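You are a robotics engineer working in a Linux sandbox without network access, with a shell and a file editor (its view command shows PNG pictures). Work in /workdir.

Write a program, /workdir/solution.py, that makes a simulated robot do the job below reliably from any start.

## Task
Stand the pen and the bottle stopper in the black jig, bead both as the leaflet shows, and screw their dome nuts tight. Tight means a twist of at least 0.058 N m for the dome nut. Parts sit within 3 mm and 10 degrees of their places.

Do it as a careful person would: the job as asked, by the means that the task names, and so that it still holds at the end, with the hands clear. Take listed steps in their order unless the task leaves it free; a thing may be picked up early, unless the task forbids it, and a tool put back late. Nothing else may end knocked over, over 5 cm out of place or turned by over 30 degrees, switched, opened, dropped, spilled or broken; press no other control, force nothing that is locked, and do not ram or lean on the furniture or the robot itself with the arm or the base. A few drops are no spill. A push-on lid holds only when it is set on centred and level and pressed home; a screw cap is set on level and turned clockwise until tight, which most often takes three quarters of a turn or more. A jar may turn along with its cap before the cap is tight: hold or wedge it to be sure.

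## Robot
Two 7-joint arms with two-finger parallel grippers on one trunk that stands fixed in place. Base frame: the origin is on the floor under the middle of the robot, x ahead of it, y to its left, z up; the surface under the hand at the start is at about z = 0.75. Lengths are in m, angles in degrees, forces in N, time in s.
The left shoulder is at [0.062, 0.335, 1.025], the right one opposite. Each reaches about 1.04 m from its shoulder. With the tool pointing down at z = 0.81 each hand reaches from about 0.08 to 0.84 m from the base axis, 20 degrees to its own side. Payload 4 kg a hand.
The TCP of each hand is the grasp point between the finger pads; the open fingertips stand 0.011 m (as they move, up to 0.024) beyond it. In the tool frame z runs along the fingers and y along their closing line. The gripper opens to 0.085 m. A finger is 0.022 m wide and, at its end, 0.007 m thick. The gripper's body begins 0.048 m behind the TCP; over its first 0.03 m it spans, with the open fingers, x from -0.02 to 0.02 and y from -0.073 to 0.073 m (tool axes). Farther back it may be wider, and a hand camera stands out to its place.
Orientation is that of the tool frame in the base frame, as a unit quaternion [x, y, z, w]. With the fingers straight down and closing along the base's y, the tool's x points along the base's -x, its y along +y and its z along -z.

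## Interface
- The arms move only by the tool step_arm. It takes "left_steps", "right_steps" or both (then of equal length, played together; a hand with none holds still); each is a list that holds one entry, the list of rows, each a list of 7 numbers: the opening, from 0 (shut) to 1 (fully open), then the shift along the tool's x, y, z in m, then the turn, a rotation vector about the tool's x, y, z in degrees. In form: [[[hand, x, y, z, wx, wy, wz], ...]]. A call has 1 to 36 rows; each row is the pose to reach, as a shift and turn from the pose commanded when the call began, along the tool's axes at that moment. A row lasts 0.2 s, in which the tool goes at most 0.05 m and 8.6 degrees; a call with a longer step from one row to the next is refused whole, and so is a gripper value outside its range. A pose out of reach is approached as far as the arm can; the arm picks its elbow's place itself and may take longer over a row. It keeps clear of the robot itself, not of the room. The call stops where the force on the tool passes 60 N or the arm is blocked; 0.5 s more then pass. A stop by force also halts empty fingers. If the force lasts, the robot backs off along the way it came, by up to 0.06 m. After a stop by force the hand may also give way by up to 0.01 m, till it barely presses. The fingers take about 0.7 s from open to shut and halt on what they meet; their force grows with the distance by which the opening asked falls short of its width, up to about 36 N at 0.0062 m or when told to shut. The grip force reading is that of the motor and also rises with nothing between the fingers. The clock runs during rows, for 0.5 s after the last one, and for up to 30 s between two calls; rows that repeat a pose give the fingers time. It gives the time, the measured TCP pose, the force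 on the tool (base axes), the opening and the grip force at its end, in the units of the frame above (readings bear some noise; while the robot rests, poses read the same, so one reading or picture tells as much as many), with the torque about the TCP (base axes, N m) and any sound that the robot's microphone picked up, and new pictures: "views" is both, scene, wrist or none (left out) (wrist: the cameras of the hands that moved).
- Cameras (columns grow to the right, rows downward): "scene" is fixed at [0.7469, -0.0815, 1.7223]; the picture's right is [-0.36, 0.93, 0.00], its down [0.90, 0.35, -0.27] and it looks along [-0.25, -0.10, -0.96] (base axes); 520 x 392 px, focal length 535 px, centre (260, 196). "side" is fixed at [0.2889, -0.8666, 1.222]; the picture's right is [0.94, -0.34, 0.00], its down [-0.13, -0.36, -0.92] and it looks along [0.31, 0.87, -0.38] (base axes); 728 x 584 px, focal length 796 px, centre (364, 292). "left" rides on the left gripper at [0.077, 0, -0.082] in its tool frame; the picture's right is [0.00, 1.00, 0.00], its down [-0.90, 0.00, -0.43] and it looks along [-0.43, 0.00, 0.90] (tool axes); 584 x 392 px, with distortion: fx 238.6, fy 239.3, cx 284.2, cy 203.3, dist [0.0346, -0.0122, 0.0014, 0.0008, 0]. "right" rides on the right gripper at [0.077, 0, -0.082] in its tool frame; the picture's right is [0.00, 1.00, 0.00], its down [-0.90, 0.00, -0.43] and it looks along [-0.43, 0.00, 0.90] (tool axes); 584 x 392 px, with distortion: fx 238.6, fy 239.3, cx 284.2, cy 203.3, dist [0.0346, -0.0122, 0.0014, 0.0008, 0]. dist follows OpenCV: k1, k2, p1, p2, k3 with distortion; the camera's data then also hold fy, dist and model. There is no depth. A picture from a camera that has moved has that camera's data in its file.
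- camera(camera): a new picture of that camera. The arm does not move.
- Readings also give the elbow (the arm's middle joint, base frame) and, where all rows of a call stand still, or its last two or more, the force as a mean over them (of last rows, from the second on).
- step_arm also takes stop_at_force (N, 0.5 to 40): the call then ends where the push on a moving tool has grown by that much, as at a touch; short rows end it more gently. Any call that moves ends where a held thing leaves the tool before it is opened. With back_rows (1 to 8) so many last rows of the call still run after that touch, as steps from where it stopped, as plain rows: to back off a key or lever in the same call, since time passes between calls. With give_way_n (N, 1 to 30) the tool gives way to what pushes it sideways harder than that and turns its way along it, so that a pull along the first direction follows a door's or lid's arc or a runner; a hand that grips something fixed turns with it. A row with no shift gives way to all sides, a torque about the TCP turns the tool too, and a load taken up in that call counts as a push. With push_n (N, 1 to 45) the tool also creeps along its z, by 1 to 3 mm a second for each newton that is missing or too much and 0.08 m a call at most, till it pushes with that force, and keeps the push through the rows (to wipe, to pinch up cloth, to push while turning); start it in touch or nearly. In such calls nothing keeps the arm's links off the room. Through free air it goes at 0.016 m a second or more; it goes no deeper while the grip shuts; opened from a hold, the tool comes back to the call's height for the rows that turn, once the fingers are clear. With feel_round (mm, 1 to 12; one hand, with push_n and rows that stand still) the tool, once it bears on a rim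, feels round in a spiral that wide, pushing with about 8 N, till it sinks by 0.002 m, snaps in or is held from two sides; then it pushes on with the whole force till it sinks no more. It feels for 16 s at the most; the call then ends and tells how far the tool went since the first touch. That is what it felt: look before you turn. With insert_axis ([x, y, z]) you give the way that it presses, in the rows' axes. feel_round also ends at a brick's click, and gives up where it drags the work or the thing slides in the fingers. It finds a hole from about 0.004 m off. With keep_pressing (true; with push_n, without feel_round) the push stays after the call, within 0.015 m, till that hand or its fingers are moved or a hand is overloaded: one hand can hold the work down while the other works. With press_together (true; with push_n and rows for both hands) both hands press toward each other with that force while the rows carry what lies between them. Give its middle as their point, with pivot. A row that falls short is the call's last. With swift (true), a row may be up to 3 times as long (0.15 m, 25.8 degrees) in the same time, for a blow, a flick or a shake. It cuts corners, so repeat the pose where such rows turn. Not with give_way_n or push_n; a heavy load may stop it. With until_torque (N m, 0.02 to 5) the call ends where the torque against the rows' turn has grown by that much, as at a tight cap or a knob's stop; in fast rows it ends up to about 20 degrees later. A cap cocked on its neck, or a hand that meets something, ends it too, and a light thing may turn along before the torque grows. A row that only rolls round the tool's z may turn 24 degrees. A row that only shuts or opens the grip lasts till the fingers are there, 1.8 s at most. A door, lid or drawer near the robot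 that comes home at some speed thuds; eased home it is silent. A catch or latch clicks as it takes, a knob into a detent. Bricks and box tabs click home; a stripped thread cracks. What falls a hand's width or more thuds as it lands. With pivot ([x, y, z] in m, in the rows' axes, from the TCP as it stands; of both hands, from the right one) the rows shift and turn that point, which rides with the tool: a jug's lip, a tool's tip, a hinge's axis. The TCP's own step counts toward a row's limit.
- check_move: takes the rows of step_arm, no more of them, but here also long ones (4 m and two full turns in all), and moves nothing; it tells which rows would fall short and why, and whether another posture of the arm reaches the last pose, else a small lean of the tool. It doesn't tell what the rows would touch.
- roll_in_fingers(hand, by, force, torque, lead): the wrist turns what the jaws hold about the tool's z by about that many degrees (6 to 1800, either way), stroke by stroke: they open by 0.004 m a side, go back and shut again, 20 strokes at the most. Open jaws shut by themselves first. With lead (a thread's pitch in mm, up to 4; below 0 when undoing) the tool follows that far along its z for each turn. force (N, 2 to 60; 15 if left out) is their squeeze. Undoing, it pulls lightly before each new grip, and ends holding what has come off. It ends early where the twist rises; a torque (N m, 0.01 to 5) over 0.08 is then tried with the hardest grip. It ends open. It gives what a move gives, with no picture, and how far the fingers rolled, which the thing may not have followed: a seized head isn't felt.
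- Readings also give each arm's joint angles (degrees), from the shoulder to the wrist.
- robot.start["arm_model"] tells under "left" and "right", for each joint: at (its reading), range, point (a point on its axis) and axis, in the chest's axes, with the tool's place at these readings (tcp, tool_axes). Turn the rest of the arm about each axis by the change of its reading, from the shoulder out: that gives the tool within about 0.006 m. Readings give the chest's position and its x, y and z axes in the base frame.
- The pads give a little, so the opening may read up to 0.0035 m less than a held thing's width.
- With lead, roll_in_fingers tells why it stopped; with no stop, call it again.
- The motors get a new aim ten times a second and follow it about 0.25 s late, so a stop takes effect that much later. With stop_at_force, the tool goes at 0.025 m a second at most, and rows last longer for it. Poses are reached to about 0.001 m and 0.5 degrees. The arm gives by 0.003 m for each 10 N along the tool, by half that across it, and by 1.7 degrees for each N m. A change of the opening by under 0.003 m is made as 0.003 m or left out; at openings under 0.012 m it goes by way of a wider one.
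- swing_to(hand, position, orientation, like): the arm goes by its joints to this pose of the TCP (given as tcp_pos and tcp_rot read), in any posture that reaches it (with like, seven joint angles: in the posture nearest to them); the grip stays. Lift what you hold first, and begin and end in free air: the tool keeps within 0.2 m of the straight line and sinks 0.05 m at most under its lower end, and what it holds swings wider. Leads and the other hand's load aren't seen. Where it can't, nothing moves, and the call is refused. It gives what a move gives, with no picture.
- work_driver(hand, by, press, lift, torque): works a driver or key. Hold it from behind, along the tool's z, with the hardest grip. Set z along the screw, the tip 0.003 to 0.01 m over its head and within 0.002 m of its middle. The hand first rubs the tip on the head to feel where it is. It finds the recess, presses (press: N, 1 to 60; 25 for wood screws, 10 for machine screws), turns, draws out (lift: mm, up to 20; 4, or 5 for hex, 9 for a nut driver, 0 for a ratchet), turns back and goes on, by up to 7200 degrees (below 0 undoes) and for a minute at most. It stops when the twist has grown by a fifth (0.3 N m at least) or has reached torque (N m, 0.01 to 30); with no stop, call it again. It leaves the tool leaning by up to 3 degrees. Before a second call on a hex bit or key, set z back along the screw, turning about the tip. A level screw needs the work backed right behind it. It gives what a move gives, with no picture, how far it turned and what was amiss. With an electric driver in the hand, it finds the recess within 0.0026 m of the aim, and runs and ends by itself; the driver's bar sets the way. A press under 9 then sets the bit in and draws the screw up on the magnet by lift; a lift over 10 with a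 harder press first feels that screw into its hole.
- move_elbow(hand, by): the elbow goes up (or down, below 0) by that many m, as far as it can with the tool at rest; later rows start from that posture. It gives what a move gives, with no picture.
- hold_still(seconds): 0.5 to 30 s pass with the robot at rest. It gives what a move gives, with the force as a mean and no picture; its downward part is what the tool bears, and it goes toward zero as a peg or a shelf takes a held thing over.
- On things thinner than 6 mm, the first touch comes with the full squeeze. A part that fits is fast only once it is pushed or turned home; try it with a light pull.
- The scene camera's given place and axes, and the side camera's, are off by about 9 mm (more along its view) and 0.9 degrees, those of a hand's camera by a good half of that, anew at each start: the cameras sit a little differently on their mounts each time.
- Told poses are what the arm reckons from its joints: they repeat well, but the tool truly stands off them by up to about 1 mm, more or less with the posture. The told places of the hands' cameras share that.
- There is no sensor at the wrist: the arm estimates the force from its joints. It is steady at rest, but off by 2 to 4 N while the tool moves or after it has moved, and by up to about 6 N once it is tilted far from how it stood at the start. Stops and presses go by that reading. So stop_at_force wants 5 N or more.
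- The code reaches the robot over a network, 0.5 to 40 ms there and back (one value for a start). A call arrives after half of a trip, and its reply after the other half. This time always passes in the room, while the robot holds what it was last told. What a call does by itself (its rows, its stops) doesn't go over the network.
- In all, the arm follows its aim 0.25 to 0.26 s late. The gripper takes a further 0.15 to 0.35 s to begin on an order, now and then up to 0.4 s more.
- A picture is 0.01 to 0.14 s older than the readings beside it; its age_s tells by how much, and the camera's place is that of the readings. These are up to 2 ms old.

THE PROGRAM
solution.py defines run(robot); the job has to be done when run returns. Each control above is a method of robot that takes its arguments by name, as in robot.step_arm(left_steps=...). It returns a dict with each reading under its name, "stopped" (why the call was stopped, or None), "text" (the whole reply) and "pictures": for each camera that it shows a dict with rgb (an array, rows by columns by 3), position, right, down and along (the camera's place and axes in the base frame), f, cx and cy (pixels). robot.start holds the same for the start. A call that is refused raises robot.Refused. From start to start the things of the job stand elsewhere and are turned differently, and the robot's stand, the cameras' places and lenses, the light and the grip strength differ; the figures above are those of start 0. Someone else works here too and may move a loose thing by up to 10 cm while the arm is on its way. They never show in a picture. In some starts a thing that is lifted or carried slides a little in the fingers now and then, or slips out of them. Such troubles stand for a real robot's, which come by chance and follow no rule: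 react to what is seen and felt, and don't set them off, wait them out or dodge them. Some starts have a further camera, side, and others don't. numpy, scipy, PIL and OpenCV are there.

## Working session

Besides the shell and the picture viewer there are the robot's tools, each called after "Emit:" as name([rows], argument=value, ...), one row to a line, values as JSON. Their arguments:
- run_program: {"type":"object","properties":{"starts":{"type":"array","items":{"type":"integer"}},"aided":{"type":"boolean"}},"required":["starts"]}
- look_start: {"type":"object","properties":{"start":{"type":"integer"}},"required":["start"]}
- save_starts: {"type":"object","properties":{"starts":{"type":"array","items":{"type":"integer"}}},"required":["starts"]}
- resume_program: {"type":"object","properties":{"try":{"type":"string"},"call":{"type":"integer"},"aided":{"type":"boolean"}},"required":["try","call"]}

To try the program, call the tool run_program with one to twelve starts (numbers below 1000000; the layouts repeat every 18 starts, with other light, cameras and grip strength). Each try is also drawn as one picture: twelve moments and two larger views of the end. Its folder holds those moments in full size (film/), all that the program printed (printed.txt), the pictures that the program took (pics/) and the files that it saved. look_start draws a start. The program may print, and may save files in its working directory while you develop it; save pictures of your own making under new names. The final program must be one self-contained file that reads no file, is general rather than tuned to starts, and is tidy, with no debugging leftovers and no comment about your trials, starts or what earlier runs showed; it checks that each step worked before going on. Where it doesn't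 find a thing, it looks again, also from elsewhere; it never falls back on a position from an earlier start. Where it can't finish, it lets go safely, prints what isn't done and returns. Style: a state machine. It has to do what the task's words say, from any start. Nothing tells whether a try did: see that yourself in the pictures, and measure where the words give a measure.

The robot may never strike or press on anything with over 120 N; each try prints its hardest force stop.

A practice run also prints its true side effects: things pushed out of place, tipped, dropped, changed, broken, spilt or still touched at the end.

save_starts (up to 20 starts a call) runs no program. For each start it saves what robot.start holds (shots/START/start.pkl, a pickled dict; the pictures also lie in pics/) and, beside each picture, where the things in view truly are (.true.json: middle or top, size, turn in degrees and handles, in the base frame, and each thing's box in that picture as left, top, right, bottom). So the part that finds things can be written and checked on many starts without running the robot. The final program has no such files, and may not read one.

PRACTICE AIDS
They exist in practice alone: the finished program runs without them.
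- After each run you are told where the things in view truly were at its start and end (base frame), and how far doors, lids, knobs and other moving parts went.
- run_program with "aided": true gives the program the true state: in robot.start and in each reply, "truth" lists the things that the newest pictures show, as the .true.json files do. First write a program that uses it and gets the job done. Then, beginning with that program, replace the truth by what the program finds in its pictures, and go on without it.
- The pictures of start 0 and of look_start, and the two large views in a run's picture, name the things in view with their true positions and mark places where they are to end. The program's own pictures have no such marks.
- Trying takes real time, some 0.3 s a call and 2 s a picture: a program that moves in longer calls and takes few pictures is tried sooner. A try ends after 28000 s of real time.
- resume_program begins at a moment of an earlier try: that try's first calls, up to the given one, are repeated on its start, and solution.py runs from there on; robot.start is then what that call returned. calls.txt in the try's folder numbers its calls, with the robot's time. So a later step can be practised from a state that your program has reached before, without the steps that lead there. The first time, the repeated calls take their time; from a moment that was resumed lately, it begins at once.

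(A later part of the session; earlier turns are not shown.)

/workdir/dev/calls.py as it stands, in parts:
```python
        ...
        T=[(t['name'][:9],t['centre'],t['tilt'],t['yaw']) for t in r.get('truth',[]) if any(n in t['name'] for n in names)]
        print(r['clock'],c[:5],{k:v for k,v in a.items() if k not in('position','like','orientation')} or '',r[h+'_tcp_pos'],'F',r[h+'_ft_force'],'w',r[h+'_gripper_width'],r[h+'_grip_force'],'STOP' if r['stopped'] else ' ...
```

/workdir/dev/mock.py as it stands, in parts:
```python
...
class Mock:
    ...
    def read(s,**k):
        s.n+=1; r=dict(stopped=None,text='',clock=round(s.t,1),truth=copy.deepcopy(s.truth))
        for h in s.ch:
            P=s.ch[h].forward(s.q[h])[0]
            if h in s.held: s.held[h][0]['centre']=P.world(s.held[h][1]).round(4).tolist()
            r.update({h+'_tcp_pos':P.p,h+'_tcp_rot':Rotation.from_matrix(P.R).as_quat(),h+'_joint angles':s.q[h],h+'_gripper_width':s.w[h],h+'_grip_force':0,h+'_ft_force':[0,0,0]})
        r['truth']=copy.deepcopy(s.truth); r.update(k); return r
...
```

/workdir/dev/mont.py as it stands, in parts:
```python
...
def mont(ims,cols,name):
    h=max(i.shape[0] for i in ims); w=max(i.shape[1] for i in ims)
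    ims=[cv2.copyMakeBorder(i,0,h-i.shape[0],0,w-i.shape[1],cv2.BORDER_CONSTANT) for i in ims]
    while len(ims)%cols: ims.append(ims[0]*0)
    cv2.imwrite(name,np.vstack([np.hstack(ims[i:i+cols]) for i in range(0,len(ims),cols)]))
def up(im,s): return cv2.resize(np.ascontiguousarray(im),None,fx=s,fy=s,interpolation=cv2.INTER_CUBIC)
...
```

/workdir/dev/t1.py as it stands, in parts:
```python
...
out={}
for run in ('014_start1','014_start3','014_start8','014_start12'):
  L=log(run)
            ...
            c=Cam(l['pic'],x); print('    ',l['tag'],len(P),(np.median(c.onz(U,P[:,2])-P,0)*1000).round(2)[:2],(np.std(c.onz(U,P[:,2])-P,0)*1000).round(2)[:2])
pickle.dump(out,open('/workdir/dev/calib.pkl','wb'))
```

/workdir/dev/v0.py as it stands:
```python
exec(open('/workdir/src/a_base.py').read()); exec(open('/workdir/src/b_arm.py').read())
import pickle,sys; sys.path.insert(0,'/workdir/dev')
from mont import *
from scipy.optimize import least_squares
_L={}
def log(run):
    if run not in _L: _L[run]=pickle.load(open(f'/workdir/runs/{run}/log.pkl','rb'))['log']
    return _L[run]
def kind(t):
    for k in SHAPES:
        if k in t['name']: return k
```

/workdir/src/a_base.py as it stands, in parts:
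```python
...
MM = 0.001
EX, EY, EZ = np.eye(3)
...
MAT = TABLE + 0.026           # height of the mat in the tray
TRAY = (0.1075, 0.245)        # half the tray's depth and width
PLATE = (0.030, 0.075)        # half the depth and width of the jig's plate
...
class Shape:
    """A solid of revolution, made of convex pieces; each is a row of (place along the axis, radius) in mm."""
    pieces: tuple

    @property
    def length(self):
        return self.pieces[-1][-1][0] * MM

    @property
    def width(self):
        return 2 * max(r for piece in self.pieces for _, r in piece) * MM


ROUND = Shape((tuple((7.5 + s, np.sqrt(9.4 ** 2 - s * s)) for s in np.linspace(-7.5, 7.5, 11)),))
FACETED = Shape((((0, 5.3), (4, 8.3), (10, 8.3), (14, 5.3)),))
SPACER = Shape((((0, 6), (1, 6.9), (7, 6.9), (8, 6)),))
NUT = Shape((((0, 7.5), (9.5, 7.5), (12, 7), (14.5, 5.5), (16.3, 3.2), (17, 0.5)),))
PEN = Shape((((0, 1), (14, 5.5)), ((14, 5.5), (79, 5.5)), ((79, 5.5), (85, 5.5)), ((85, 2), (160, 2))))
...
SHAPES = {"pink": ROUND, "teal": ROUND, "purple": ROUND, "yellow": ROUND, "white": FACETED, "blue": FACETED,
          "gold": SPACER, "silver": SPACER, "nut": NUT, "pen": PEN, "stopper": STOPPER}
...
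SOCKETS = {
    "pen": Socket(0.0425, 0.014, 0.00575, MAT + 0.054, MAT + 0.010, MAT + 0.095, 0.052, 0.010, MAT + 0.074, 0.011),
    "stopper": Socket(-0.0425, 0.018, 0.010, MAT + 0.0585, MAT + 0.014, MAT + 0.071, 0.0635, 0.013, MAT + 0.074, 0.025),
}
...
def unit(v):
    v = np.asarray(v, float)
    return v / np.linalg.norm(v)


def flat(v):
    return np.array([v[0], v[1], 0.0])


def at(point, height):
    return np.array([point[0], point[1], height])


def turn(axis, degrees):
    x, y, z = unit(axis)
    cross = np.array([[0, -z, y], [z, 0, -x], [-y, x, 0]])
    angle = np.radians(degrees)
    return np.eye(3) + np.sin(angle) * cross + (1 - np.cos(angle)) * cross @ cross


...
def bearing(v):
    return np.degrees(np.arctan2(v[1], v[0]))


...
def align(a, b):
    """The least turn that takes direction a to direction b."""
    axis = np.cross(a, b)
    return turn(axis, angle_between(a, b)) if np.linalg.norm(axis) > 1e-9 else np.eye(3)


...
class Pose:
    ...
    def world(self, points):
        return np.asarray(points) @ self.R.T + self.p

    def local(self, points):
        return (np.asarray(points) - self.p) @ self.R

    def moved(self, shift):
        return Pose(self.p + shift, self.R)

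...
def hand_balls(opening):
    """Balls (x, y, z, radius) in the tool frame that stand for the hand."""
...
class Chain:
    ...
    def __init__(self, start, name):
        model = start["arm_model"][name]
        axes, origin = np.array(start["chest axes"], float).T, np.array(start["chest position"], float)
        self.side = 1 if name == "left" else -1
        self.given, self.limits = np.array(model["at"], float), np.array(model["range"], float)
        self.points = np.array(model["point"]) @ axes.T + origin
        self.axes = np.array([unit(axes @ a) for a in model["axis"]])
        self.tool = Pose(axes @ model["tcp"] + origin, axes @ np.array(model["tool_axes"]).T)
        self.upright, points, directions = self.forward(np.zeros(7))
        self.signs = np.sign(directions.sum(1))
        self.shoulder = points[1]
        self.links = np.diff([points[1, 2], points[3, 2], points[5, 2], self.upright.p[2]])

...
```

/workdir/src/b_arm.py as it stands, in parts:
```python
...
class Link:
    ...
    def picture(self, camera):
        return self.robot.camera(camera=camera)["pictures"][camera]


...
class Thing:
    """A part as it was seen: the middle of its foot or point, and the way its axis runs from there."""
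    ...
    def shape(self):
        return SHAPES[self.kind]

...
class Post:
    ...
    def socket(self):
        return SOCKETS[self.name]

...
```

```bash
cd /workdir && cat > src/c_vision.py <<'E'


# ---------------------------------------------------------------- pictures and outlines

UNMOVED = Pose(np.zeros(3), np.eye(3))


def blur(image, sigma):
    return cv2.GaussianBlur(image, (0, 0), sigma)


def sample(image, pixels):
    """The image's values at these pixels; zero outside it."""
    grid = np.asarray(pixels, np.float32).reshape(-1, pixels.shape[-2], 2)
    return cv2.remap(image, grid, None, cv2.INTER_LINEAR).reshape(pixels.shape[:-1] + image.shape[2:])


class View:
    """A picture, freed of distortion, with the place from which it was taken."""

    def __init__(self, picture, mount=UNMOVED, hand=UNMOVED, opening=None):
        axes = np.array([picture[key] for key in ("right", "down", "along")], float).T
        self.told = Pose(np.array(picture["position"], float), Rotation.from_matrix(axes).as_matrix())
        self.mount, self.hand = mount, hand
        self.lens = np.array([[picture["f"], 0, picture["cx"]], [0, picture.get("fy", picture["f"]), picture["cy"]],
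                              [0, 0, 1]], float)
        size = picture["rgb"].shape[1::-1]
        maps = cv2.initUndistortRectifyMap(self.lens, np.array(picture.get("dist", [0.0] * 5)), None, self.lens, size,
                                           cv2.CV_32FC1)
        self.colour = cv2.remap(picture["rgb"], *maps, cv2.INTER_CUBIC, borderMode=cv2.BORDER_REPLICATE).astype(np.float32)
        self.edges = self.edge_field()
        self.free = np.ones(size[::-1], np.float32)
        if opening is not None:
            self.cover(hand, opening)

    def edge_field(self):
        """For each pixel: the strength of an edge by its doubled angle, and by the way in which it gets brighter."""
        smooth = blur(np.sqrt(self.colour + 8), 0.6)
        gx, gy = cv2.Scharr(smooth, -1, 1, 0) / 32, cv2.Scharr(smooth, -1, 0, 1) / 32
        energy = (gx ** 2 + gy ** 2).sum(2) + 1e-9
        strength = np.log1p(energy / max(4 * np.median(energy), 0.03))
        either = np.dstack([(gx ** 2 - gy ** 2).sum(2), (2 * gx * gy).sum(2)]) * (strength / energy)[..., None]
        signed = np.dstack([gx.sum(2), gy.sum(2)]) * (strength / np.sqrt(3 * energy))[..., None]
        return np.dstack([either, signed]).astype(np.float32)

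    def cover(self, hand, opening):
        """Mark what a hand hides."""
        for *centre, radius in hand_balls(opening):
            u, v, depth = self.homogeneous(hand.world(centre))
            if depth > 0.035:
                cv2.circle(self.free, (int(u / depth), int(v / depth)), int(self.lens[0, 0] * radius / depth) + 3, 0, -1)

    @property
    def pose(self):
        return Pose(self.told.world(self.mount.p), self.told.R @ self.mount.R)

    def homogeneous(self, points):
        return self.pose.local(points) @ self.lens.T

    def project(self, points):
        h = self.homogeneous(points)
        return h[..., :2] / np.maximum(h[..., 2:], 0.01)

    def on_level(self, pixels, height):
        """Where the rays through these pixels come to that height."""
        pose = self.pose
        rays = np.insert(pixels, 2, 1, axis=-1) @ np.linalg.inv(self.lens).T @ pose.R.T
        return pose.p + rays * ((height - pose.p[2]) / rays[..., 2])[..., None]

    def scale(self, point):
        """The length that a pixel spans at this point."""
        return max(self.homogeneous(point)[2], 0.01) / self.lens[0, 0]

    def shows(self, points):
        return sample(self.free, self.project(np.atleast_2d(points))) > 0.5


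@dataclass
class Solid:
    """A convex body: points that span it, and rims on it, each with a weight and whether it is darker inside."""
    cloud: np.ndarray
    rims: list = field(default_factory=list)
    weight: float = 1.0
    dark: bool = False


def circle(centre, axis, radius):
    angles = np.linspace(0, 2 * np.pi, 36, endpoint=False)
    return centre + radius * np.c_[np.cos(angles), np.sin(angles), 0 * angles] @ align(EZ, axis).T


def rectangle(frame, half, height):
    return frame.world([[x * half[0], y * half[1], height] for x, y in ((1, 1), (-1, 1), (-1, -1), (1, -1))])


def revolved(view, shape, base, axis):
    """A shape's pieces as solids, the nearest first."""
    eye, solids = (view.pose.p - base) @ axis, []
    for piece in sorted(shape.pieces, key=lambda piece: abs((piece[0][0] + piece[-1][0]) * MM / 2 - eye)):
        rings = [circle(base + axis * s * MM, axis, r * MM) for s, r in piece]
        solid = Solid(np.concatenate(rings))
        for end, way in ((0, -1), (-1, 1)):
            if way * (eye - piece[end][0] * MM) > 0:
                solid.rims.append((rings[end], 0.4, False))
                if shape.bore and (way < 0 or not shape.capped):
                    solid.rims.append((circle(rings[end].mean(0), axis, shape.bore * MM), 2.0, True))
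        solids.append(solid)
    return solids


def within(polygon, pixels, margin):
    """Which pixels lie so far inside a convex polygon."""
    sides = np.roll(polygon, -1, 0) - polygon
    inward = np.c_[-sides[:, 1], sides[:, 0]] / (np.linalg.norm(sides, axis=1)[:, None] + 1e-9)
    inward *= np.sign(((polygon.mean(0) - polygon) * inward).sum(1))[:, None]
    return (pixels @ inward.T - (polygon * inward).sum(1) > margin).all(1)


def outline(view, solids, spacing=1.5):
    """Points on the visible edges of solids that hide one another in their order, with weights for the edge field."""
    points, weights, hulls = [], [], []
    for solid in solids:
        pixels = view.project(solid.cloud)
        corners = cv2.convexHull(pixels.astype(np.float32), returnPoints=False)[:, 0]
        for loop, weight, dark in [(solid.cloud[corners], solid.weight, solid.dark), *solid.rims]:
            loop = np.vstack([loop, loop[:1]])
            run = np.r_[0, np.cumsum(np.linalg.norm(np.diff(view.project(loop), axis=0), axis=1))]
            stations = np.linspace(0, run[-1], int(np.clip(run[-1] / spacing, 10, 300)), endpoint=False)
            spots = np.stack([np.interp(stations, run, loop[:, k]) for k in range(3)], 1)
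            seen = view.project(spots)
            along = np.roll(seen, -1, 0) - np.roll(seen, 1, 0)
            out = np.c_[along[:, 1], -along[:, 0]] / (np.linalg.norm(along, axis=1)[:, None] + 1e-9)
            x, y = (out * np.sign(((seen - seen.mean(0)) * out).sum())).T
            keep = np.full(len(spots), weight > 0)
            for hull in hulls:
                keep &= ~within(hull, seen, -0.5)
            points.append(spots[keep])
            weights.append(weight * (np.c_[0 * x, 0 * x, x, y] if dark else np.c_[x * x - y * y, 2 * x * y, 0 * x, 0 * x])[keep])
        hulls.append(pixels[corners])
    return np.concatenate(points), np.concatenate(weights)


def fit(views, solids, ways, reach, spacing=1.5, cells=4000, refine=True):
    """Move the solids along the ways, by up to the reach, till their outline lies best on the edges in the views.

    solids(view) gives the solids. A way is a direction, or a function that gives one for each point.
    The result is how far they moved along each way, and the mean strength of the edges under the outline.
    """
    traces, total, pixel = [], 1e-9, np.inf
    for view in views:
        points, weights = outline(view, solids(view), spacing)
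        start = view.homogeneous(points)
        rates = [view.homogeneous(points + (way(points) if callable(way) else way)) - start for way in ways]
        traces.append((view, start.astype(np.float32), np.float32(rates).reshape(len(ways), -1), np.float32(weights)))
        total += np.linalg.norm(weights, axis=1).sum()
        pixel = min(pixel, view.scale(points.mean(0)))
    reach = np.broadcast_to(reach, len(ways)).astype(float)
    best, step = np.zeros(len(ways)), max(0.8 * pixel, (np.prod(2 * reach) / cells) ** (1 / len(ways)))
    while True:
        grid = best + np.array(list(product(*[np.arange(-n, n + 1) * step for n in np.round(reach / step)])))
        scores = np.zeros(len(grid))
        for view, start, rates, weights in traces:
            h = start + (grid.astype(np.float32) @ rates).reshape(len(grid), -1, 3)
            edges = view.edges * view.free[..., None]
            if step > 1.3 * pixel:
                edges = blur(edges, 0.4 * step / pixel)
            scores += sample(edges, h[..., :2] / np.maximum(h[..., 2:], 0.01)).reshape(len(grid), -1) @ weights.ravel()
        best = grid[scores.argmax()]
        if step < 0.15 * pixel or not refine:
            return best, scores.max() / total
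        step /= 2.2
        reach = np.full(len(ways), 2 * step)
E
python3 - <<'E'
import re
s=open('/workdir/src/a_base.py').read()
s=s.replace('''    pieces: tuple

''','''    pieces: tuple
    bore: float = 0.0         # radius of its hole
    capped: bool = False      # the hole is open at the foot alone

''')
s=s.replace("for s in np.linspace(-7.5, 7.5, 11)),))","for s in np.linspace(-7.5, 7.5, 11)),), 2.6)").replace("(14, 5.3)),))","(14, 5.3)),), 2.6)").replace("(8, 6)),))","(8, 6)),), 2.6)").replace("(17, 0.5)),))","(17, 0.5)),), 2.4, True)")
open('/workdir/src/a_base.py','w').write(s)
E
cat >> dev/v0.py <<'E'
exec(open('/workdir/src/c_vision.py').read())
CAL=pickle.load(open('/workdir/dev/calib.pkl','rb'))
def mount_of(x): return Pose(x[:3],Rotation.from_rotvec(x[3:]).as_matrix())
def view(run,i,cal=True,cover=True):
    l=log(run)[i]; h=l['cam']; r=l['read']
    if h not in('left','right'): return View(l['pic'])
    return View(l['pic'],mount_of(CAL[run,h]) if cal is True else (cal or UNMOVED),Pose(np.array(r[h+'_tcp_pos']),Rotation.from_quat(r[h+'_tcp_rot']).as_matrix()),r[h+'_gripper_width'] if cover else None)
def tagged(run,*pre): return [i for i,l in enumerate(log(run)) if l['tag'].startswith(pre)]
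def overlay(v,solids,centre=None,r=25,s=5,label='',dots=True):
    im=np.clip(v.colour[:,:,::-1],0,255).astype(np.uint8)
    if centre is None: x0=y0=0
    else:
        u,w=v.project(centre); x0=int(np.clip(u-r,0,im.shape[1]-2*r)); y0=int(np.clip(w-r,0,im.shape[0]-2*r)); im=im[y0:y0+2*r,x0:x0+2*r]
    im=up(im,s)
    for S in solids:
        P,W=outline(v,S)
        for (a,b),w in zip(v.project(P),W):
            c=(int((a-x0+0.5)*s),int((b-y0+0.5)*s))
            if abs(c[0])<1e4 and abs(c[1])<1e4: cv2.rectangle(im,(c[0]-(s>3),c[1]-(s>3)),c,(0,255,0) if not w[2:].any() else (0,0,255),-1)
    cv2.putText(im,label,(3,14),0,0.45,(0,0,0),3); cv2.putText(im,label,(3,14),0,0.45,(255,255,255),1)
    return im
RUNS=('014_start1','014_start3','014_start8','014_start12')
E
cat > dev/t2.py <<'E'
exec(open('/workdir/dev/v0.py').read())
import time
ims=[]; run='014_start1'
for i in tagged(run,'hover')+tagged(run,'lying2'):
    l=log(run)[i]; v=view(run,i); k=l['tag'].split()[1]
    t=min([t for t in l['truth'] if kind(t)==k],key=lambda t:np.linalg.norm(v.hand.p-t['centre']))
    if k in SOCKETS: base=np.array(t['centre'])+EY*SHAPES[k].length/2; ax=-EY
    else: base=at(t['centre'],MAT); ax=EZ
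    t0=time.time(); x,s=fit([v],lambda v:revolved(v,SHAPES[k],base,ax),[EX,EY],0.008)
    print(k,(x*1000).round(2),round(s,2),round(time.time()-t0,3))
    b=base+[*x,0]
    ims.append(overlay(v,[revolved(v,SHAPES[k],b,ax)],b+ax*(0.04 if k in SOCKETS else 0.007),*((100,3) if k in SOCKETS else (25,6)),k))
mont(ims[:14],7,'/workdir/v/a.png'); a=cv2.imread('/workdir/v/a.png'); mont([a,np.hstack(ims[14:])],1,'/workdir/v/a.png')
E
python3 dev/t2.py
```

```text
pink [0.4  0.48] 3.83 0.013
silver [0.84 0.56] 3.01 0.007
gold [0.79 0.96] 3.74 0.009
teal [-0.14 -0.24] 2.81 0.008
white [-0.14  0.25] 3.63 0.008
gold [0.35 0.91] 3.88 0.008
gold [0.8  0.41] 3.72 0.008
blue [-0.05 -0.06] 2.62 0.007
purple [ 0.09 -0.09] 2.31 0.008
gold [ 0.37 -0.09] 2.98 0.009
silver [0.52 0.05] 2.28 0.007
yellow [0.11 0.72] 4.23 0.008
nut [2.31 0.06] 1.24 0.007
nut [0.36 0.06] 2.03 0.007
pen [ 0.77 -0.26] 2.25 0.039
stopper [ 0.49 -0.93] 2.24 0.03
```

View /workdir/v/a.png

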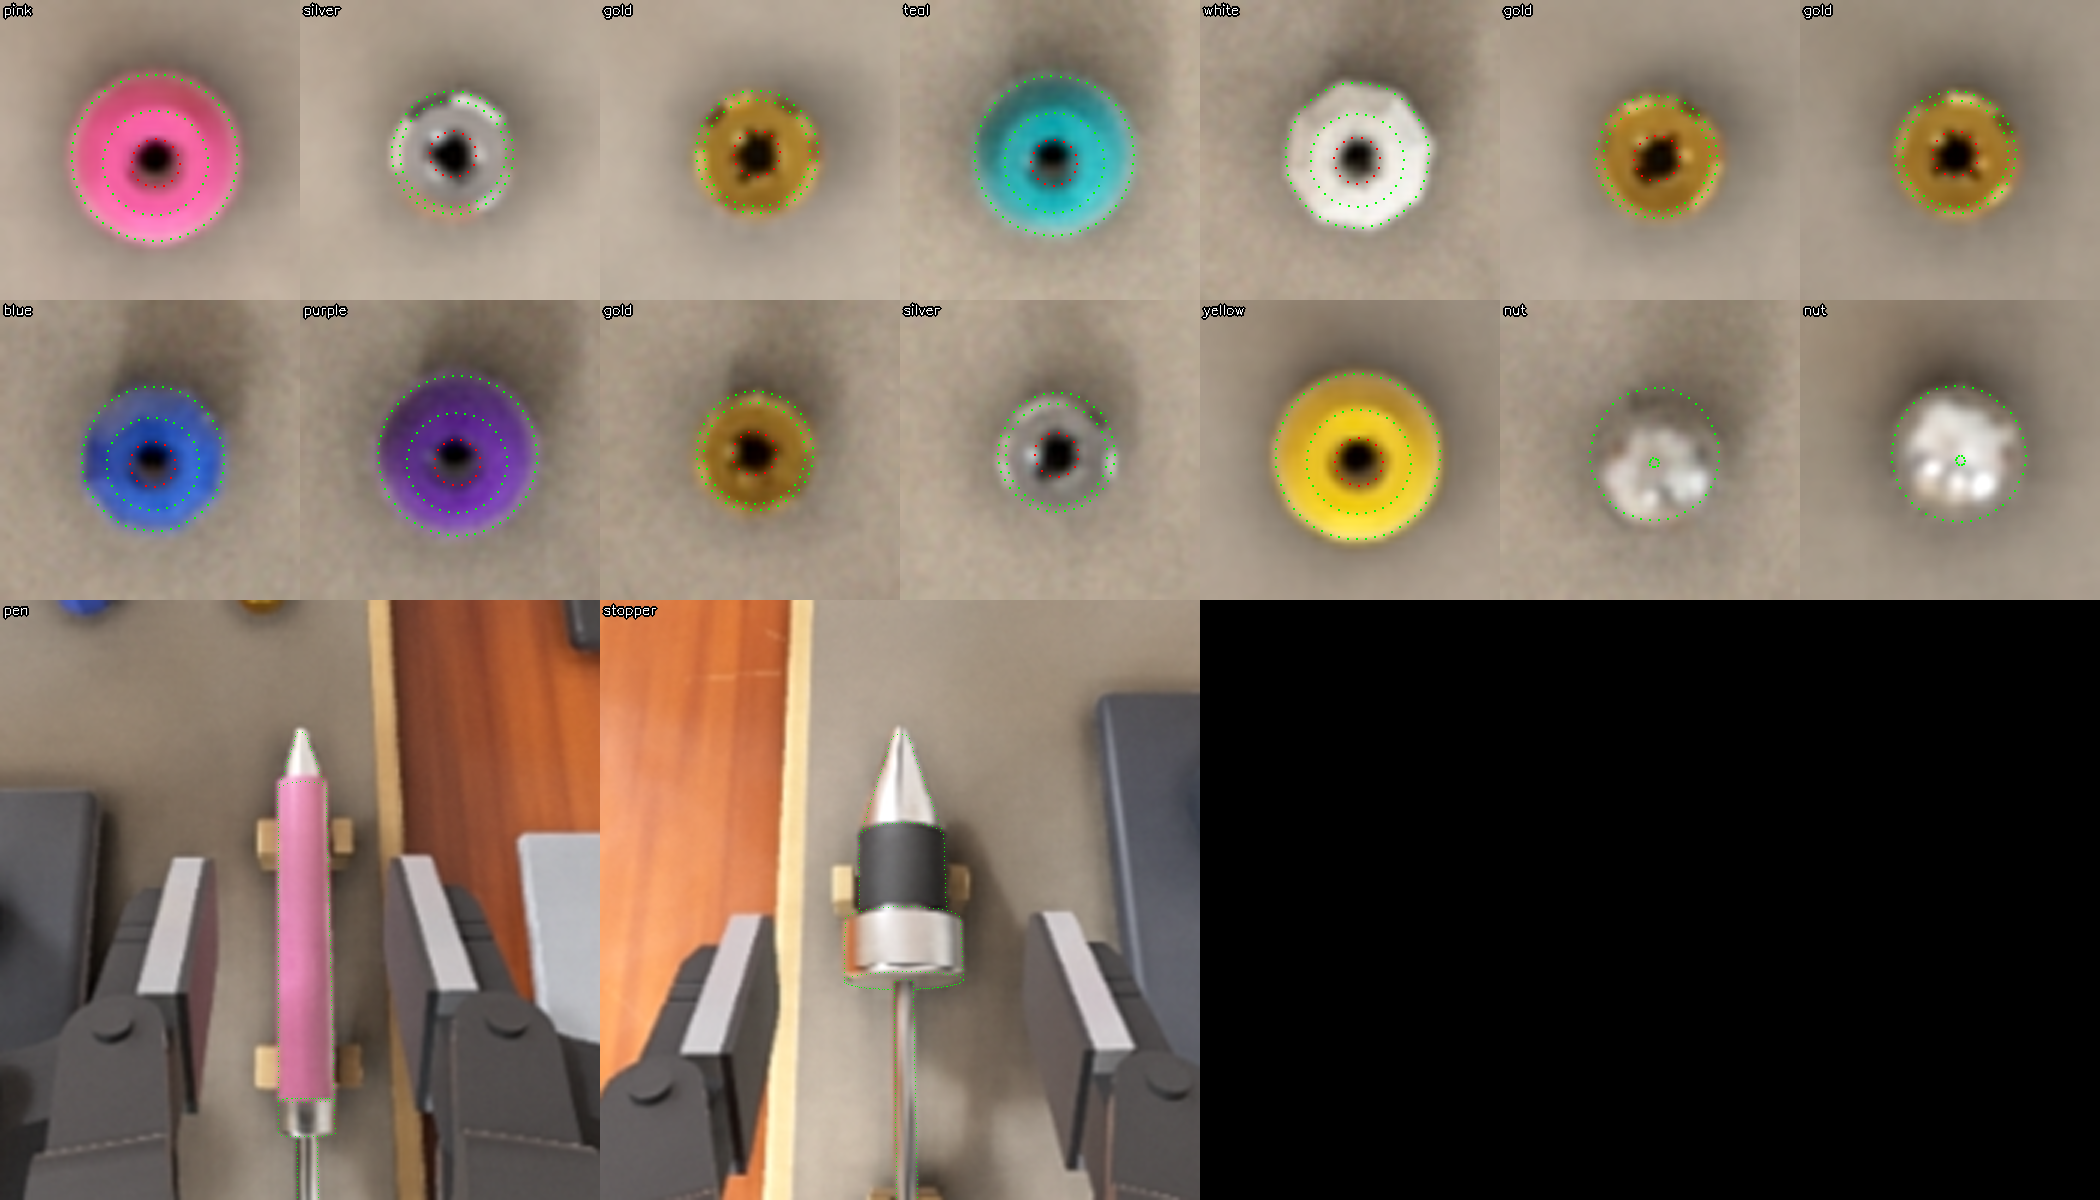

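```bash
cd /workdir && python3 - <<'E'
s=open('src/c_vision.py').read()
s=s.replace('''    """A convex body: points that span it, and rims on it, each with a weight and whether it is darker inside."""
    cloud: np.ndarray
    rims: list = field(default_factory=list)
    weight: float = 1.0
    dark: bool = False
''','''    """A convex body: points that span it, and rims on it. Its outline and each rim have a weight and a shade."""
    cloud: np.ndarray
    rims: list = field(default_factory=list)
    weight: float = 1.0
    shade: int = ANY
''')
s=s.replace('''UNMOVED = Pose(np.zeros(3), np.eye(3))
''','''UNMOVED = Pose(np.zeros(3), np.eye(3))
DARK, ANY, BRIGHT = 1, 0, -1  # how the inside of an outline compares with what lies round it
''')
s=s.replace("0.4, False))","0.4, ANY))").replace("2.0, True))","2.0, DARK))")
s=s.replace("for loop, weight, dark in [(solid.cloud[corners], solid.weight, solid.dark)","for loop, weight, shade in [(solid.cloud[corners], solid.weight, solid.shade)")
s=s.replace("weights.append(weight * (np.c_[0 * x, 0 * x, x, y] if dark else np.c_[x * x - y * y, 2 * x * y, 0 * x, 0 * x])[keep])",
"either = shade == ANY\n            weights.append(weight * np.c_[either * (x * x - y * y), either * 2 * x * y, shade * x, shade * y][keep])")
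s+='''

def spin(centre, axis, arm):
    """A way to move: a small turn, measured by how far it takes a point at arm's length."""
    return lambda points: np.cross(axis, points - centre) / arm


# ---------------------------------------------------------------- finding things


def part_solids(view, thing):
    """The solids of a part. Of a chrome dome among light things little shows but the room that it mirrors."""
    solids = revolved(view, thing.shape, thing.base, thing.axis)
    if thing.shape.capped:
        glint = thing.base + thing.axis * (thing.shape.length - thing.shape.width / 2) + EZ * 0.0027
        solids[0].weight = 0.4
        solids[0].rims.append((circle(glint, unit(view.pose.p - glint), 0.0054), 1.0, BRIGHT))
    return solids


def tray_solids(frame):
    return [Solid(rectangle(frame, TRAY, MAT), [(rectangle(frame, np.subtract(TRAY, 0.005), MAT), 1.0, DARK)])]


def socket_solid(socket, place):
    top = at(place, socket.top)
    rim = circle(top, EZ, socket.radius)
    return Solid(np.vstack([rim, circle(at(place, MAT + 0.010), EZ, socket.radius)]),
                 [(rim, 0.5, ANY), (circle(top, EZ, socket.bore), 3.0, DARK)])


def jig_solids(view, frame):
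    sockets = [socket_solid(socket, frame.world([0, socket.side, 0])) for socket in SOCKETS.values()]
    plate = Solid(np.vstack([rectangle(frame, PLATE, MAT), rectangle(frame, PLATE, MAT + 0.010)]), shade=DARK)
    return [*sorted(sockets, key=lambda solid: np.linalg.norm(solid.cloud[0] - view.pose.p)), plate]


def refine_frame(views, solids, frame, reach, arm):
    """Shift and turn a flat frame till the solids that it carries fit the views."""
    for reach in (reach, 0.002):
        (x, y, swing), score = fit(views, lambda view: solids(view, frame), [EX, EY, spin(frame.p, EZ, arm)], reach, 3)
        frame = Pose(frame.p + [x, y, 0], turn(EZ, np.degrees(swing / arm)) @ frame.R)
    return frame, score


def search_frame(view, solids, middle, reach, headings, arm):
    """The place and heading, within reach of the middle, at which the solids fit the view best."""
    found = []
    for heading in headings:
        frame = Pose(flat(middle), turn(EZ, heading))
        shift, score = fit([view], lambda view: solids(view, frame), [EX, EY], reach, 8, refine=False)
        found.append((score, frame.moved([*shift, 0])))
    found.sort(key=lambda pair: -pair[0])
    return max((refine_frame([view], solids, frame, 0.012, arm) for _, frame in found[:4]), key=lambda pair: pair[1])


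def find_tray(view):
    middle = view.on_level(view.lens[:2, 2], MAT)
    return search_frame(view, lambda _, frame: tray_solids(frame), middle, 0.25, range(-40, 41, 4), TRAY[1])


def find_jig(view, tray):
    return search_frame(view, jig_solids, tray.p, (0.11, 0.2), range(0, 360, 10), PLATE[1])
'''
open('src/c_vision.py','w').write(s)
s=open('src/a_base.py').read()
s=s.replace("), 2.6)","), 2.3)")
open('src/a_base.py','w').write(s)
E
cat > dev/t3.py <<'E'
exec(open('/workdir/dev/v0.py').read())
import time
ims=[]
for run in RUNS:
  for i in (0,2):
   for cal in (False,True):
    v=view(run,i,cal); t0=time.time(); T,s=find_tray(v); t1=time.time(); J,s2=find_jig(v,T)
    c=np.array([t for t in log(run)[0]['truth'] if kind(t)=='pen'][0]['centre'])+[-0.081,-0.005,0]
    print(run,i,cal,((T.p-c)*1000).round(1)[:2],round(bearing(T.R[:,0]),1),round(s,2),round(t1-t0,1),'jig',((J.p-c)*1000).round(1)[:2],round(bearing(J.R[:,0]),1),round(s2,2),round(time.time()-t1,1))
    if cal and i==0: ims.append(overlay(v,[tray_solids(T),jig_solids(v,J)],s=1.6))
mont(ims,2,'/workdir/v/a.png')
E
python3 dev/t3.py
```

```text
014_start1 0 False [ -6.7 -15.6] 0.0 1.68 1.3 jig [-3.3  3.9] 0.3 1.69 0.8
014_start1 0 True [-0.7  4.9] -0.0 1.75 1.2 jig [ 0.2 -0.1] -0.1 2.07 0.8
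014_start1 2 False [3.1 7. ] -0.0 2.31 1.1 jig [5. 1.] 0.1 1.88 0.8
014_start1 2 True [-1.2  4.7] -0.0 1.91 1.1 jig [0.4 1. ] -0.2 1.91 0.8
014_start3 0 False [-1.   1.3] -0.4 2.97 1.1 jig [1.5 3.2] -0.4 1.91 0.8
014_start3 0 True [-0.3  4.8] 0.0 2.01 1.0 jig [ 0.6 -0.1] 0.1 2.18 0.8
014_start3 2 False [-1.  -4.9] 0.0 2.41 1.1 jig [ 1.1 -3.5] 0.1 1.46 0.8
014_start3 2 True [-0.3  3.1] 0.0 1.59 1.1 jig [0.5 0.3] -0.0 1.6 0.8
014_start8 0 False [11.6 10.4] 0.1 1.85 1.2 jig [ 9.2 -3.9] 0.9 1.91 0.8
014_start8 0 True [-0.8  4.5] -0.0 1.87 1.2 jig [ 0.3 -0.4] 0.1 2.47 0.9
014_start8 2 False [-6.1  0.2] 0.1 1.37 1.2 jig [-2.1 -3.3] -0.4 1.5 0.8
014_start8 2 True [-0.4  5. ] -0.0 1.82 1.1 jig [0.4 0.9] 0.1 2.14 0.8
014_start12 0 False [-0.6  2.6] 0.0 1.48 1.2 jig [-1.8 12.8] -0.7 1.39 0.8
014_start12 0 True [-1.5  4.9] -0.1 1.76 1.1 jig [-0.2 -0.3] 0.2 2.08 0.8
014_start12 2 False [ 3.7 17.6] -0.0 1.77 1.1 jig [3.9 8. ] -0.0 1.95 0.8
014_start12 2 True [-0.6  4.2] -0.0 1.71 1.1 jig [0.3 0. ] -0.3 1.95 0.8
```

View /workdir/v/a.png

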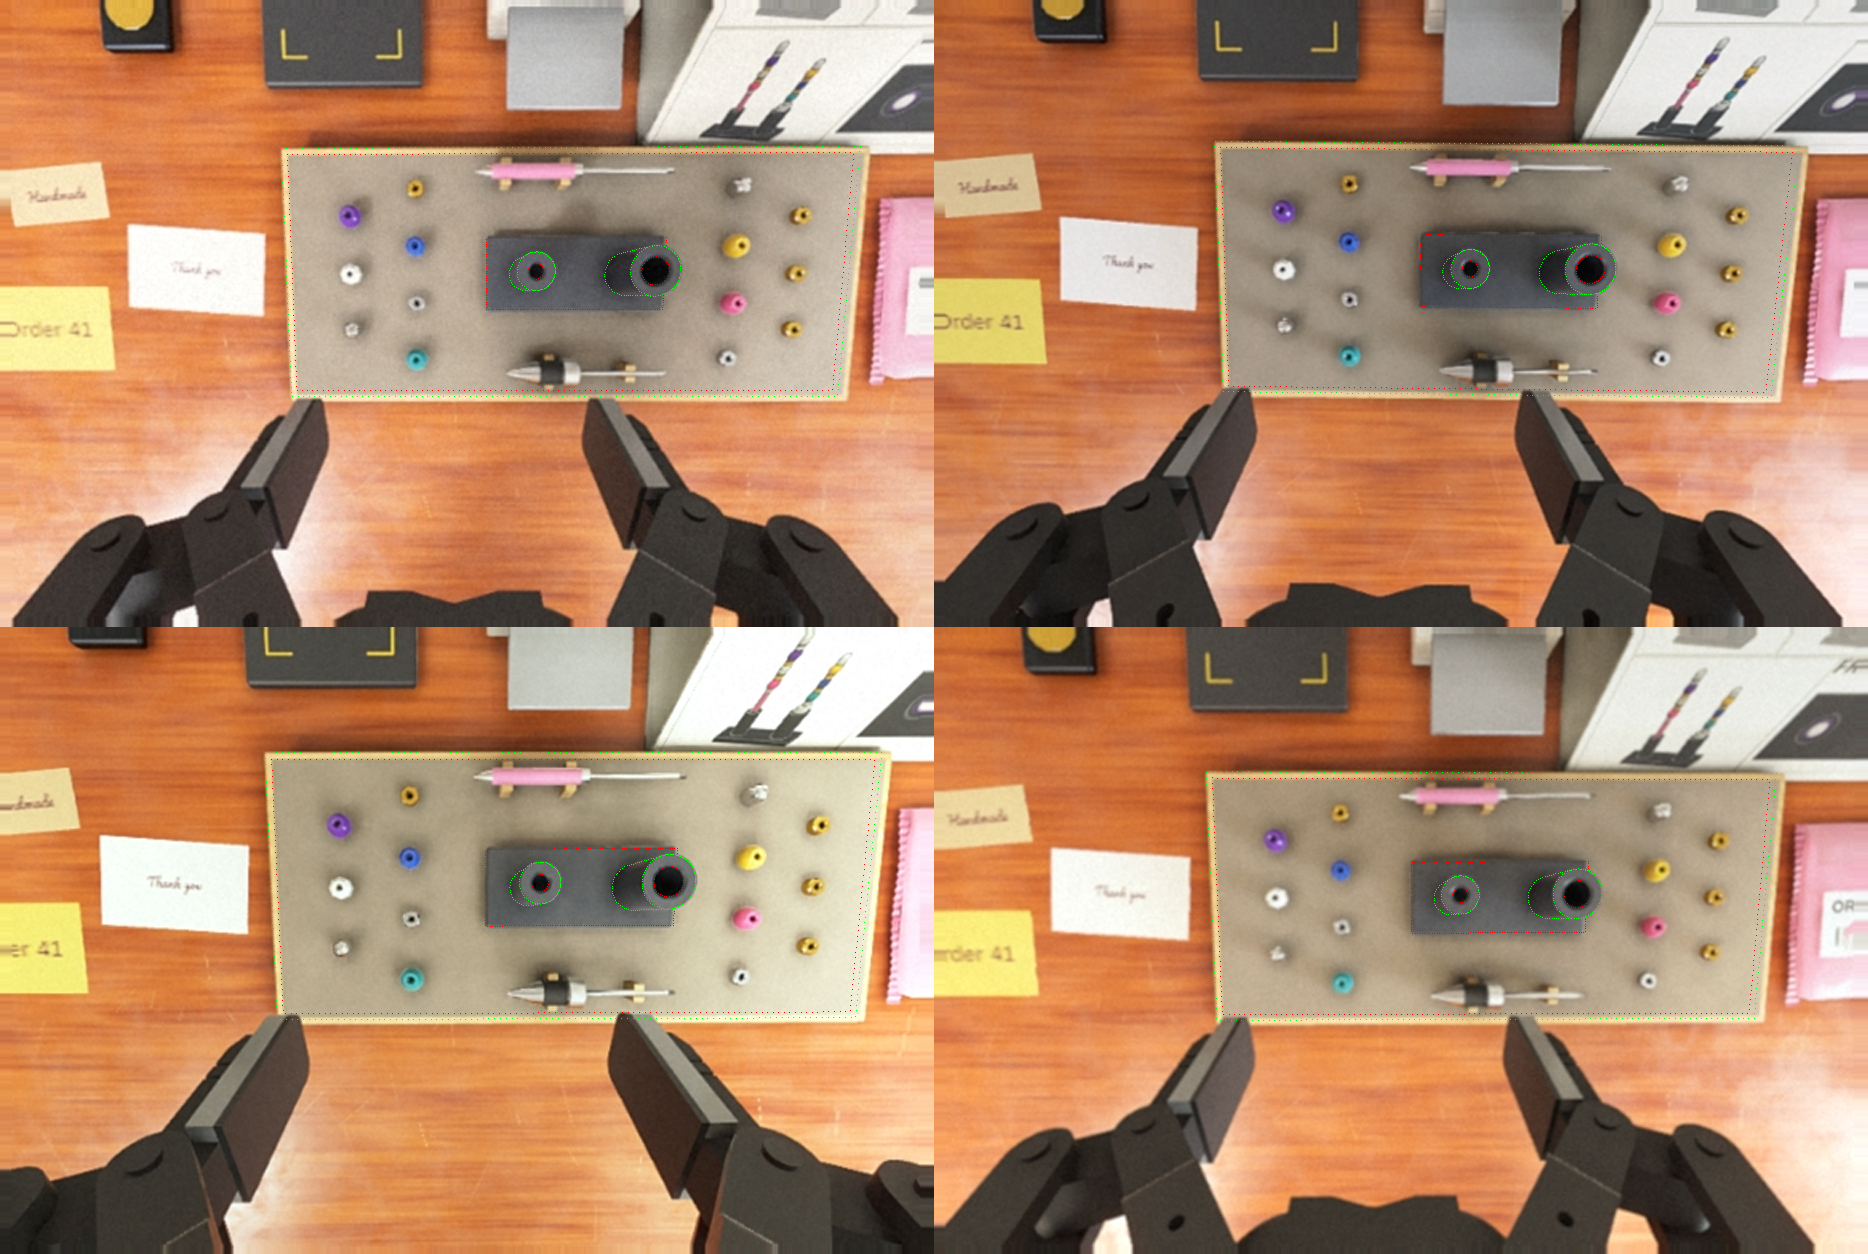

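```bash
cd /workdir && cat > dev/t4.py <<'E'
exec(open('/workdir/dev/v0.py').read())
np.set_printoptions(suppress=True,linewidth=200)
for run in RUNS[:3]:
  c=flat(np.array([t for t in log(run)[0]['truth'] if kind(t)=='pen'][0]['centre'])+[-0.081,-0.005,0]); F=Pose(c,np.eye(3))
  for h,idx in (('l',(0,1)),('r',(2,3))):
    V=[view(run,i) for i in idx]
    st=[lambda p:(p-c)*EX/0.11,lambda p:(p-c)*EY/0.25]
    a,s=fit(V,lambda v:[Solid(rectangle(F,(0.11,0.25),MAT-0.002),shade=BRIGHT)],[EX,EY,*st,EZ],0.002)
    b,s2=fit(V,lambda v:[Solid(rectangle(F,(0.105,0.245),MAT),shade=DARK)],[EX,EY,*st,EZ],0.002)
    st=[lambda p:(p-c)*EX/0.03,lambda p:(p-c)*EY/0.075]
    d,s3=fit(V,lambda v:[Solid(x.cloud,weight=0) for x in jig_solids(v,F)[:2]]+jig_solids(v,F)[2:],[EX,EY,*st],0.002)
    print(run,h,'outer',(a*1e3).round(1),round(s,1),'inner',(b*1e3).round(1),round(s2,1),'plate',(d*1e3).round(1))
    for n,k in SOCKETS.items():
        p=at(F.world([0,k.side,0]),k.top)
        a,s=fit(V,lambda v:[Solid(circle(p,EZ,k.bore),shade=DARK)],[EX,EY,EZ,lambda q:(q-p)/k.bore],0.002)
        b,s2=fit(V,lambda v:[Solid(circle(p,EZ,k.radius))],[EX,EY,EZ,lambda q:(q-p)/k.radius],0.002)
        print('      ',n,'bore',(a*1e3).round(1),round(s,1),'rim',(b*1e3).round(1),round(s2,1))
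E
python3 dev/t4.py; cat > dev/t5.py <<'E'
exec(open('/workdir/dev/v0.py').read())
np.set_printoptions(suppress=True,linewidth=200)
def tint(v,t):
    top=t.middle; ax=unit(v.pose.p-top); r=t.shape.width/2
    body=np.median(sample(v.colour,v.project(np.vstack([circle(top,ax,r*f) for f in (0.5,0.65,0.8)]))),0)
    g=v.project(np.vstack([circle(at(top,MAT),EZ,f) for f in (0.018,0.024)])); mat=np.median(sample(v.colour,g),0)
    return np.log((body+8)/(mat+8))
D={}
for run in RUNS:
  L=log(run)
  for i in tagged(run,'survey','sockets','hover'):
    v=view(run,i)
    for t in L[i]['truth']:
        k=kind(t)
        if k in SOCKETS or t['tilt'] or abs(t['foot_top_z'][0]-MAT)>0.001: continue
        th=Thing(k,at(t['centre'],MAT))
        if not v.shows(circle(th.middle,EZ,0.012)).all(): continue
        x,s=fit([v],lambda v:part_solids(v,th),[EX,EY],0.004); th.base=th.base+[*x,0]
        c=tint(v,th); D.setdefault(k,[]).append([c.mean(),c[0]-c[1],c[2]-c[1],s,np.linalg.norm(x)*1000])
for k,a in D.items():
    a=np.array(a); print(k,len(a),'\n',np.percentile(a,[2,50,98],axis=0).T.round(2).tolist())
E
python3 dev/t5.py
```

```text
014_start1 l outer [-3.   0.3  0.1  0.4  1. ] 2.9 inner [-2.6  0.4 -1.1 -0.8  0.4] 1.4 plate [ 2.3  0.2  3.1 -0.9]
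       pen bore [ 0.1 -0.5 -0.5 -0.2] 4.1 rim [0.6 0.4 3.  0.6] 0.8
       stopper bore [-0.   0.4  1.2  0.1] 4.1 rim [0.1 0.2 1.6 0.2] 1.8
014_start1 r outer [-3.1 -0.1 -1.  -1.5  2.9] 3.0 inner [-2.7  0.1 -2.  -2.7  2.3] 1.8 plate [ 3.   1.2  2.  -1.3]
       pen bore [ 0.5  0.8 -1.4 -0.2] 5.0 rim [ 0.5  1.5 -1.   0.5] 1.4
       stopper bore [0.4 1.1 0.5 0.2] 4.7 rim [ 0.6  1.1  2.3 -0.1] 1.6
014_start3 l outer [-3.   0.2  0.1  0.4  0.8] 3.1 inner [-2.6  0.3 -1.1 -0.8  0.3] 1.8 plate [ 2.4  0.8  3.1 -1.4]
       pen bore [ 0.  -0.6 -0.9 -0.1] 4.5 rim [ 0.4 -0.2  1.   0.1] 1.6
       stopper bore [0.2 0.4 0.9 0.1] 4.5 rim [0.3 0.  0.6 0.2] 2.0
014_start3 r outer [-2.9 -0.8 -0.2 -0.2  1.4] 2.7 inner [-2.7 -0.6 -1.6 -2.   1.4] 1.4 plate [ 2.   0.9  3.  -1.6]
       pen bore [-0.1 -0.5  0.4 -0.3] 3.8 rim [ 0.1  0.5 -1.7  0.4] 1.0
       stopper bore [-0.   0.4  0.5  0.1] 3.7 rim [ 0.   0.8  2.8 -0. ] 1.3
014_start8 l outer [-3.   0.2 -0.2 -0.2  1.3] 2.8 inner [-2.5  0.3 -1.1 -1.   0.4] 1.4 plate [ 1.6  0.3  2.8 -0.7]
       pen bore [-0.1 -0.5  0.4 -0.1] 4.5 rim [-0.1 -0.5  2.3  0. ] 1.2
       stopper bore [-0.2  0.9  2.   0.1] 4.7 rim [-0.1  0.7  2.8 -0. ] 2.6
014_start8 r outer [-2.8  0.  -0.3 -0.6  2.1] 3.1 inner [-2.4  0.1 -1.8 -2.4  2. ] 1.7 plate [ 2.4  0.3  3.1 -0.8]
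       pen bore [ 0.1 -1.2  2.6 -0.3] 4.6 rim [ 0.2 -0.8  3.  -0.1] 1.9
       stopper bore [0.2 0.6 1.9 0. ] 4.4 rim [0.4 0.6 2.9 0. ] 1.7
pink 19 
 [[-0.24, -0.14, 0.05], [0.48, 0.61, 0.76], [0.31, 0.39, 0.57], [2.28, 2.64, 3.73], [0.22, 0.63, 2.49]]
gold 126 
 [[-0.68, -0.24, 0.15], [0.05, 0.14, 0.23], [-0.81, -0.7, -0.49], [2.5, 3.32, 4.4], [0.07, 0.44, 1.16]]
white 25 
 [[0.2, 0.38, 0.5], [-0.11, -0.08, -0.06], [0.06, 0.1, 0.13], [3.14, 3.7, 4.48], [0.16, 0.58, 1.38]]
purple 30 
 [[-0.45, -0.23, -0.1], [0.25, 0.37, 0.5], [0.76, 0.93, 1.1], [2.23, 2.79, 3.17], [0.03, 0.46, 1.15]]
silver 48 
 [[-0.26, 0.05, 0.26], [-0.08, -0.05, -0.01], [0.03, 0.08, 0.12], [2.29, 3.02, 3.91], [0.17, 0.48, 1.0]]
teal 18 
 [[-0.39, -0.27, -0.11], [-1.18, -0.84, -0.7], [0.12, 0.15, 0.17], [2.39, 3.1, 3.88], [0.15, 0.49, 1.25]]
blue 31 
 [[-0.44, -0.22, -0.1], [-0.53, -0.38, -0.2], [0.58, 0.69, 0.79], [2.29, 3.0, 3.61], [0.11, 0.41, 1.06]]
yellow 41 
 [[-0.29, -0.1, 0.06], [-0.0, 0.08, 0.16], [-1.38, -0.95, -0.72], [2.77, 3.52, 4.46], [0.1, 0.52, 1.0]]
nut 64 
 [[-0.1, 0.09, 0.3], [-0.05, -0.03, 0.0], [0.0, 0.06, 0.09], [0.72, 2.16, 3.41], [0.35, 0.89, 2.54]]
```

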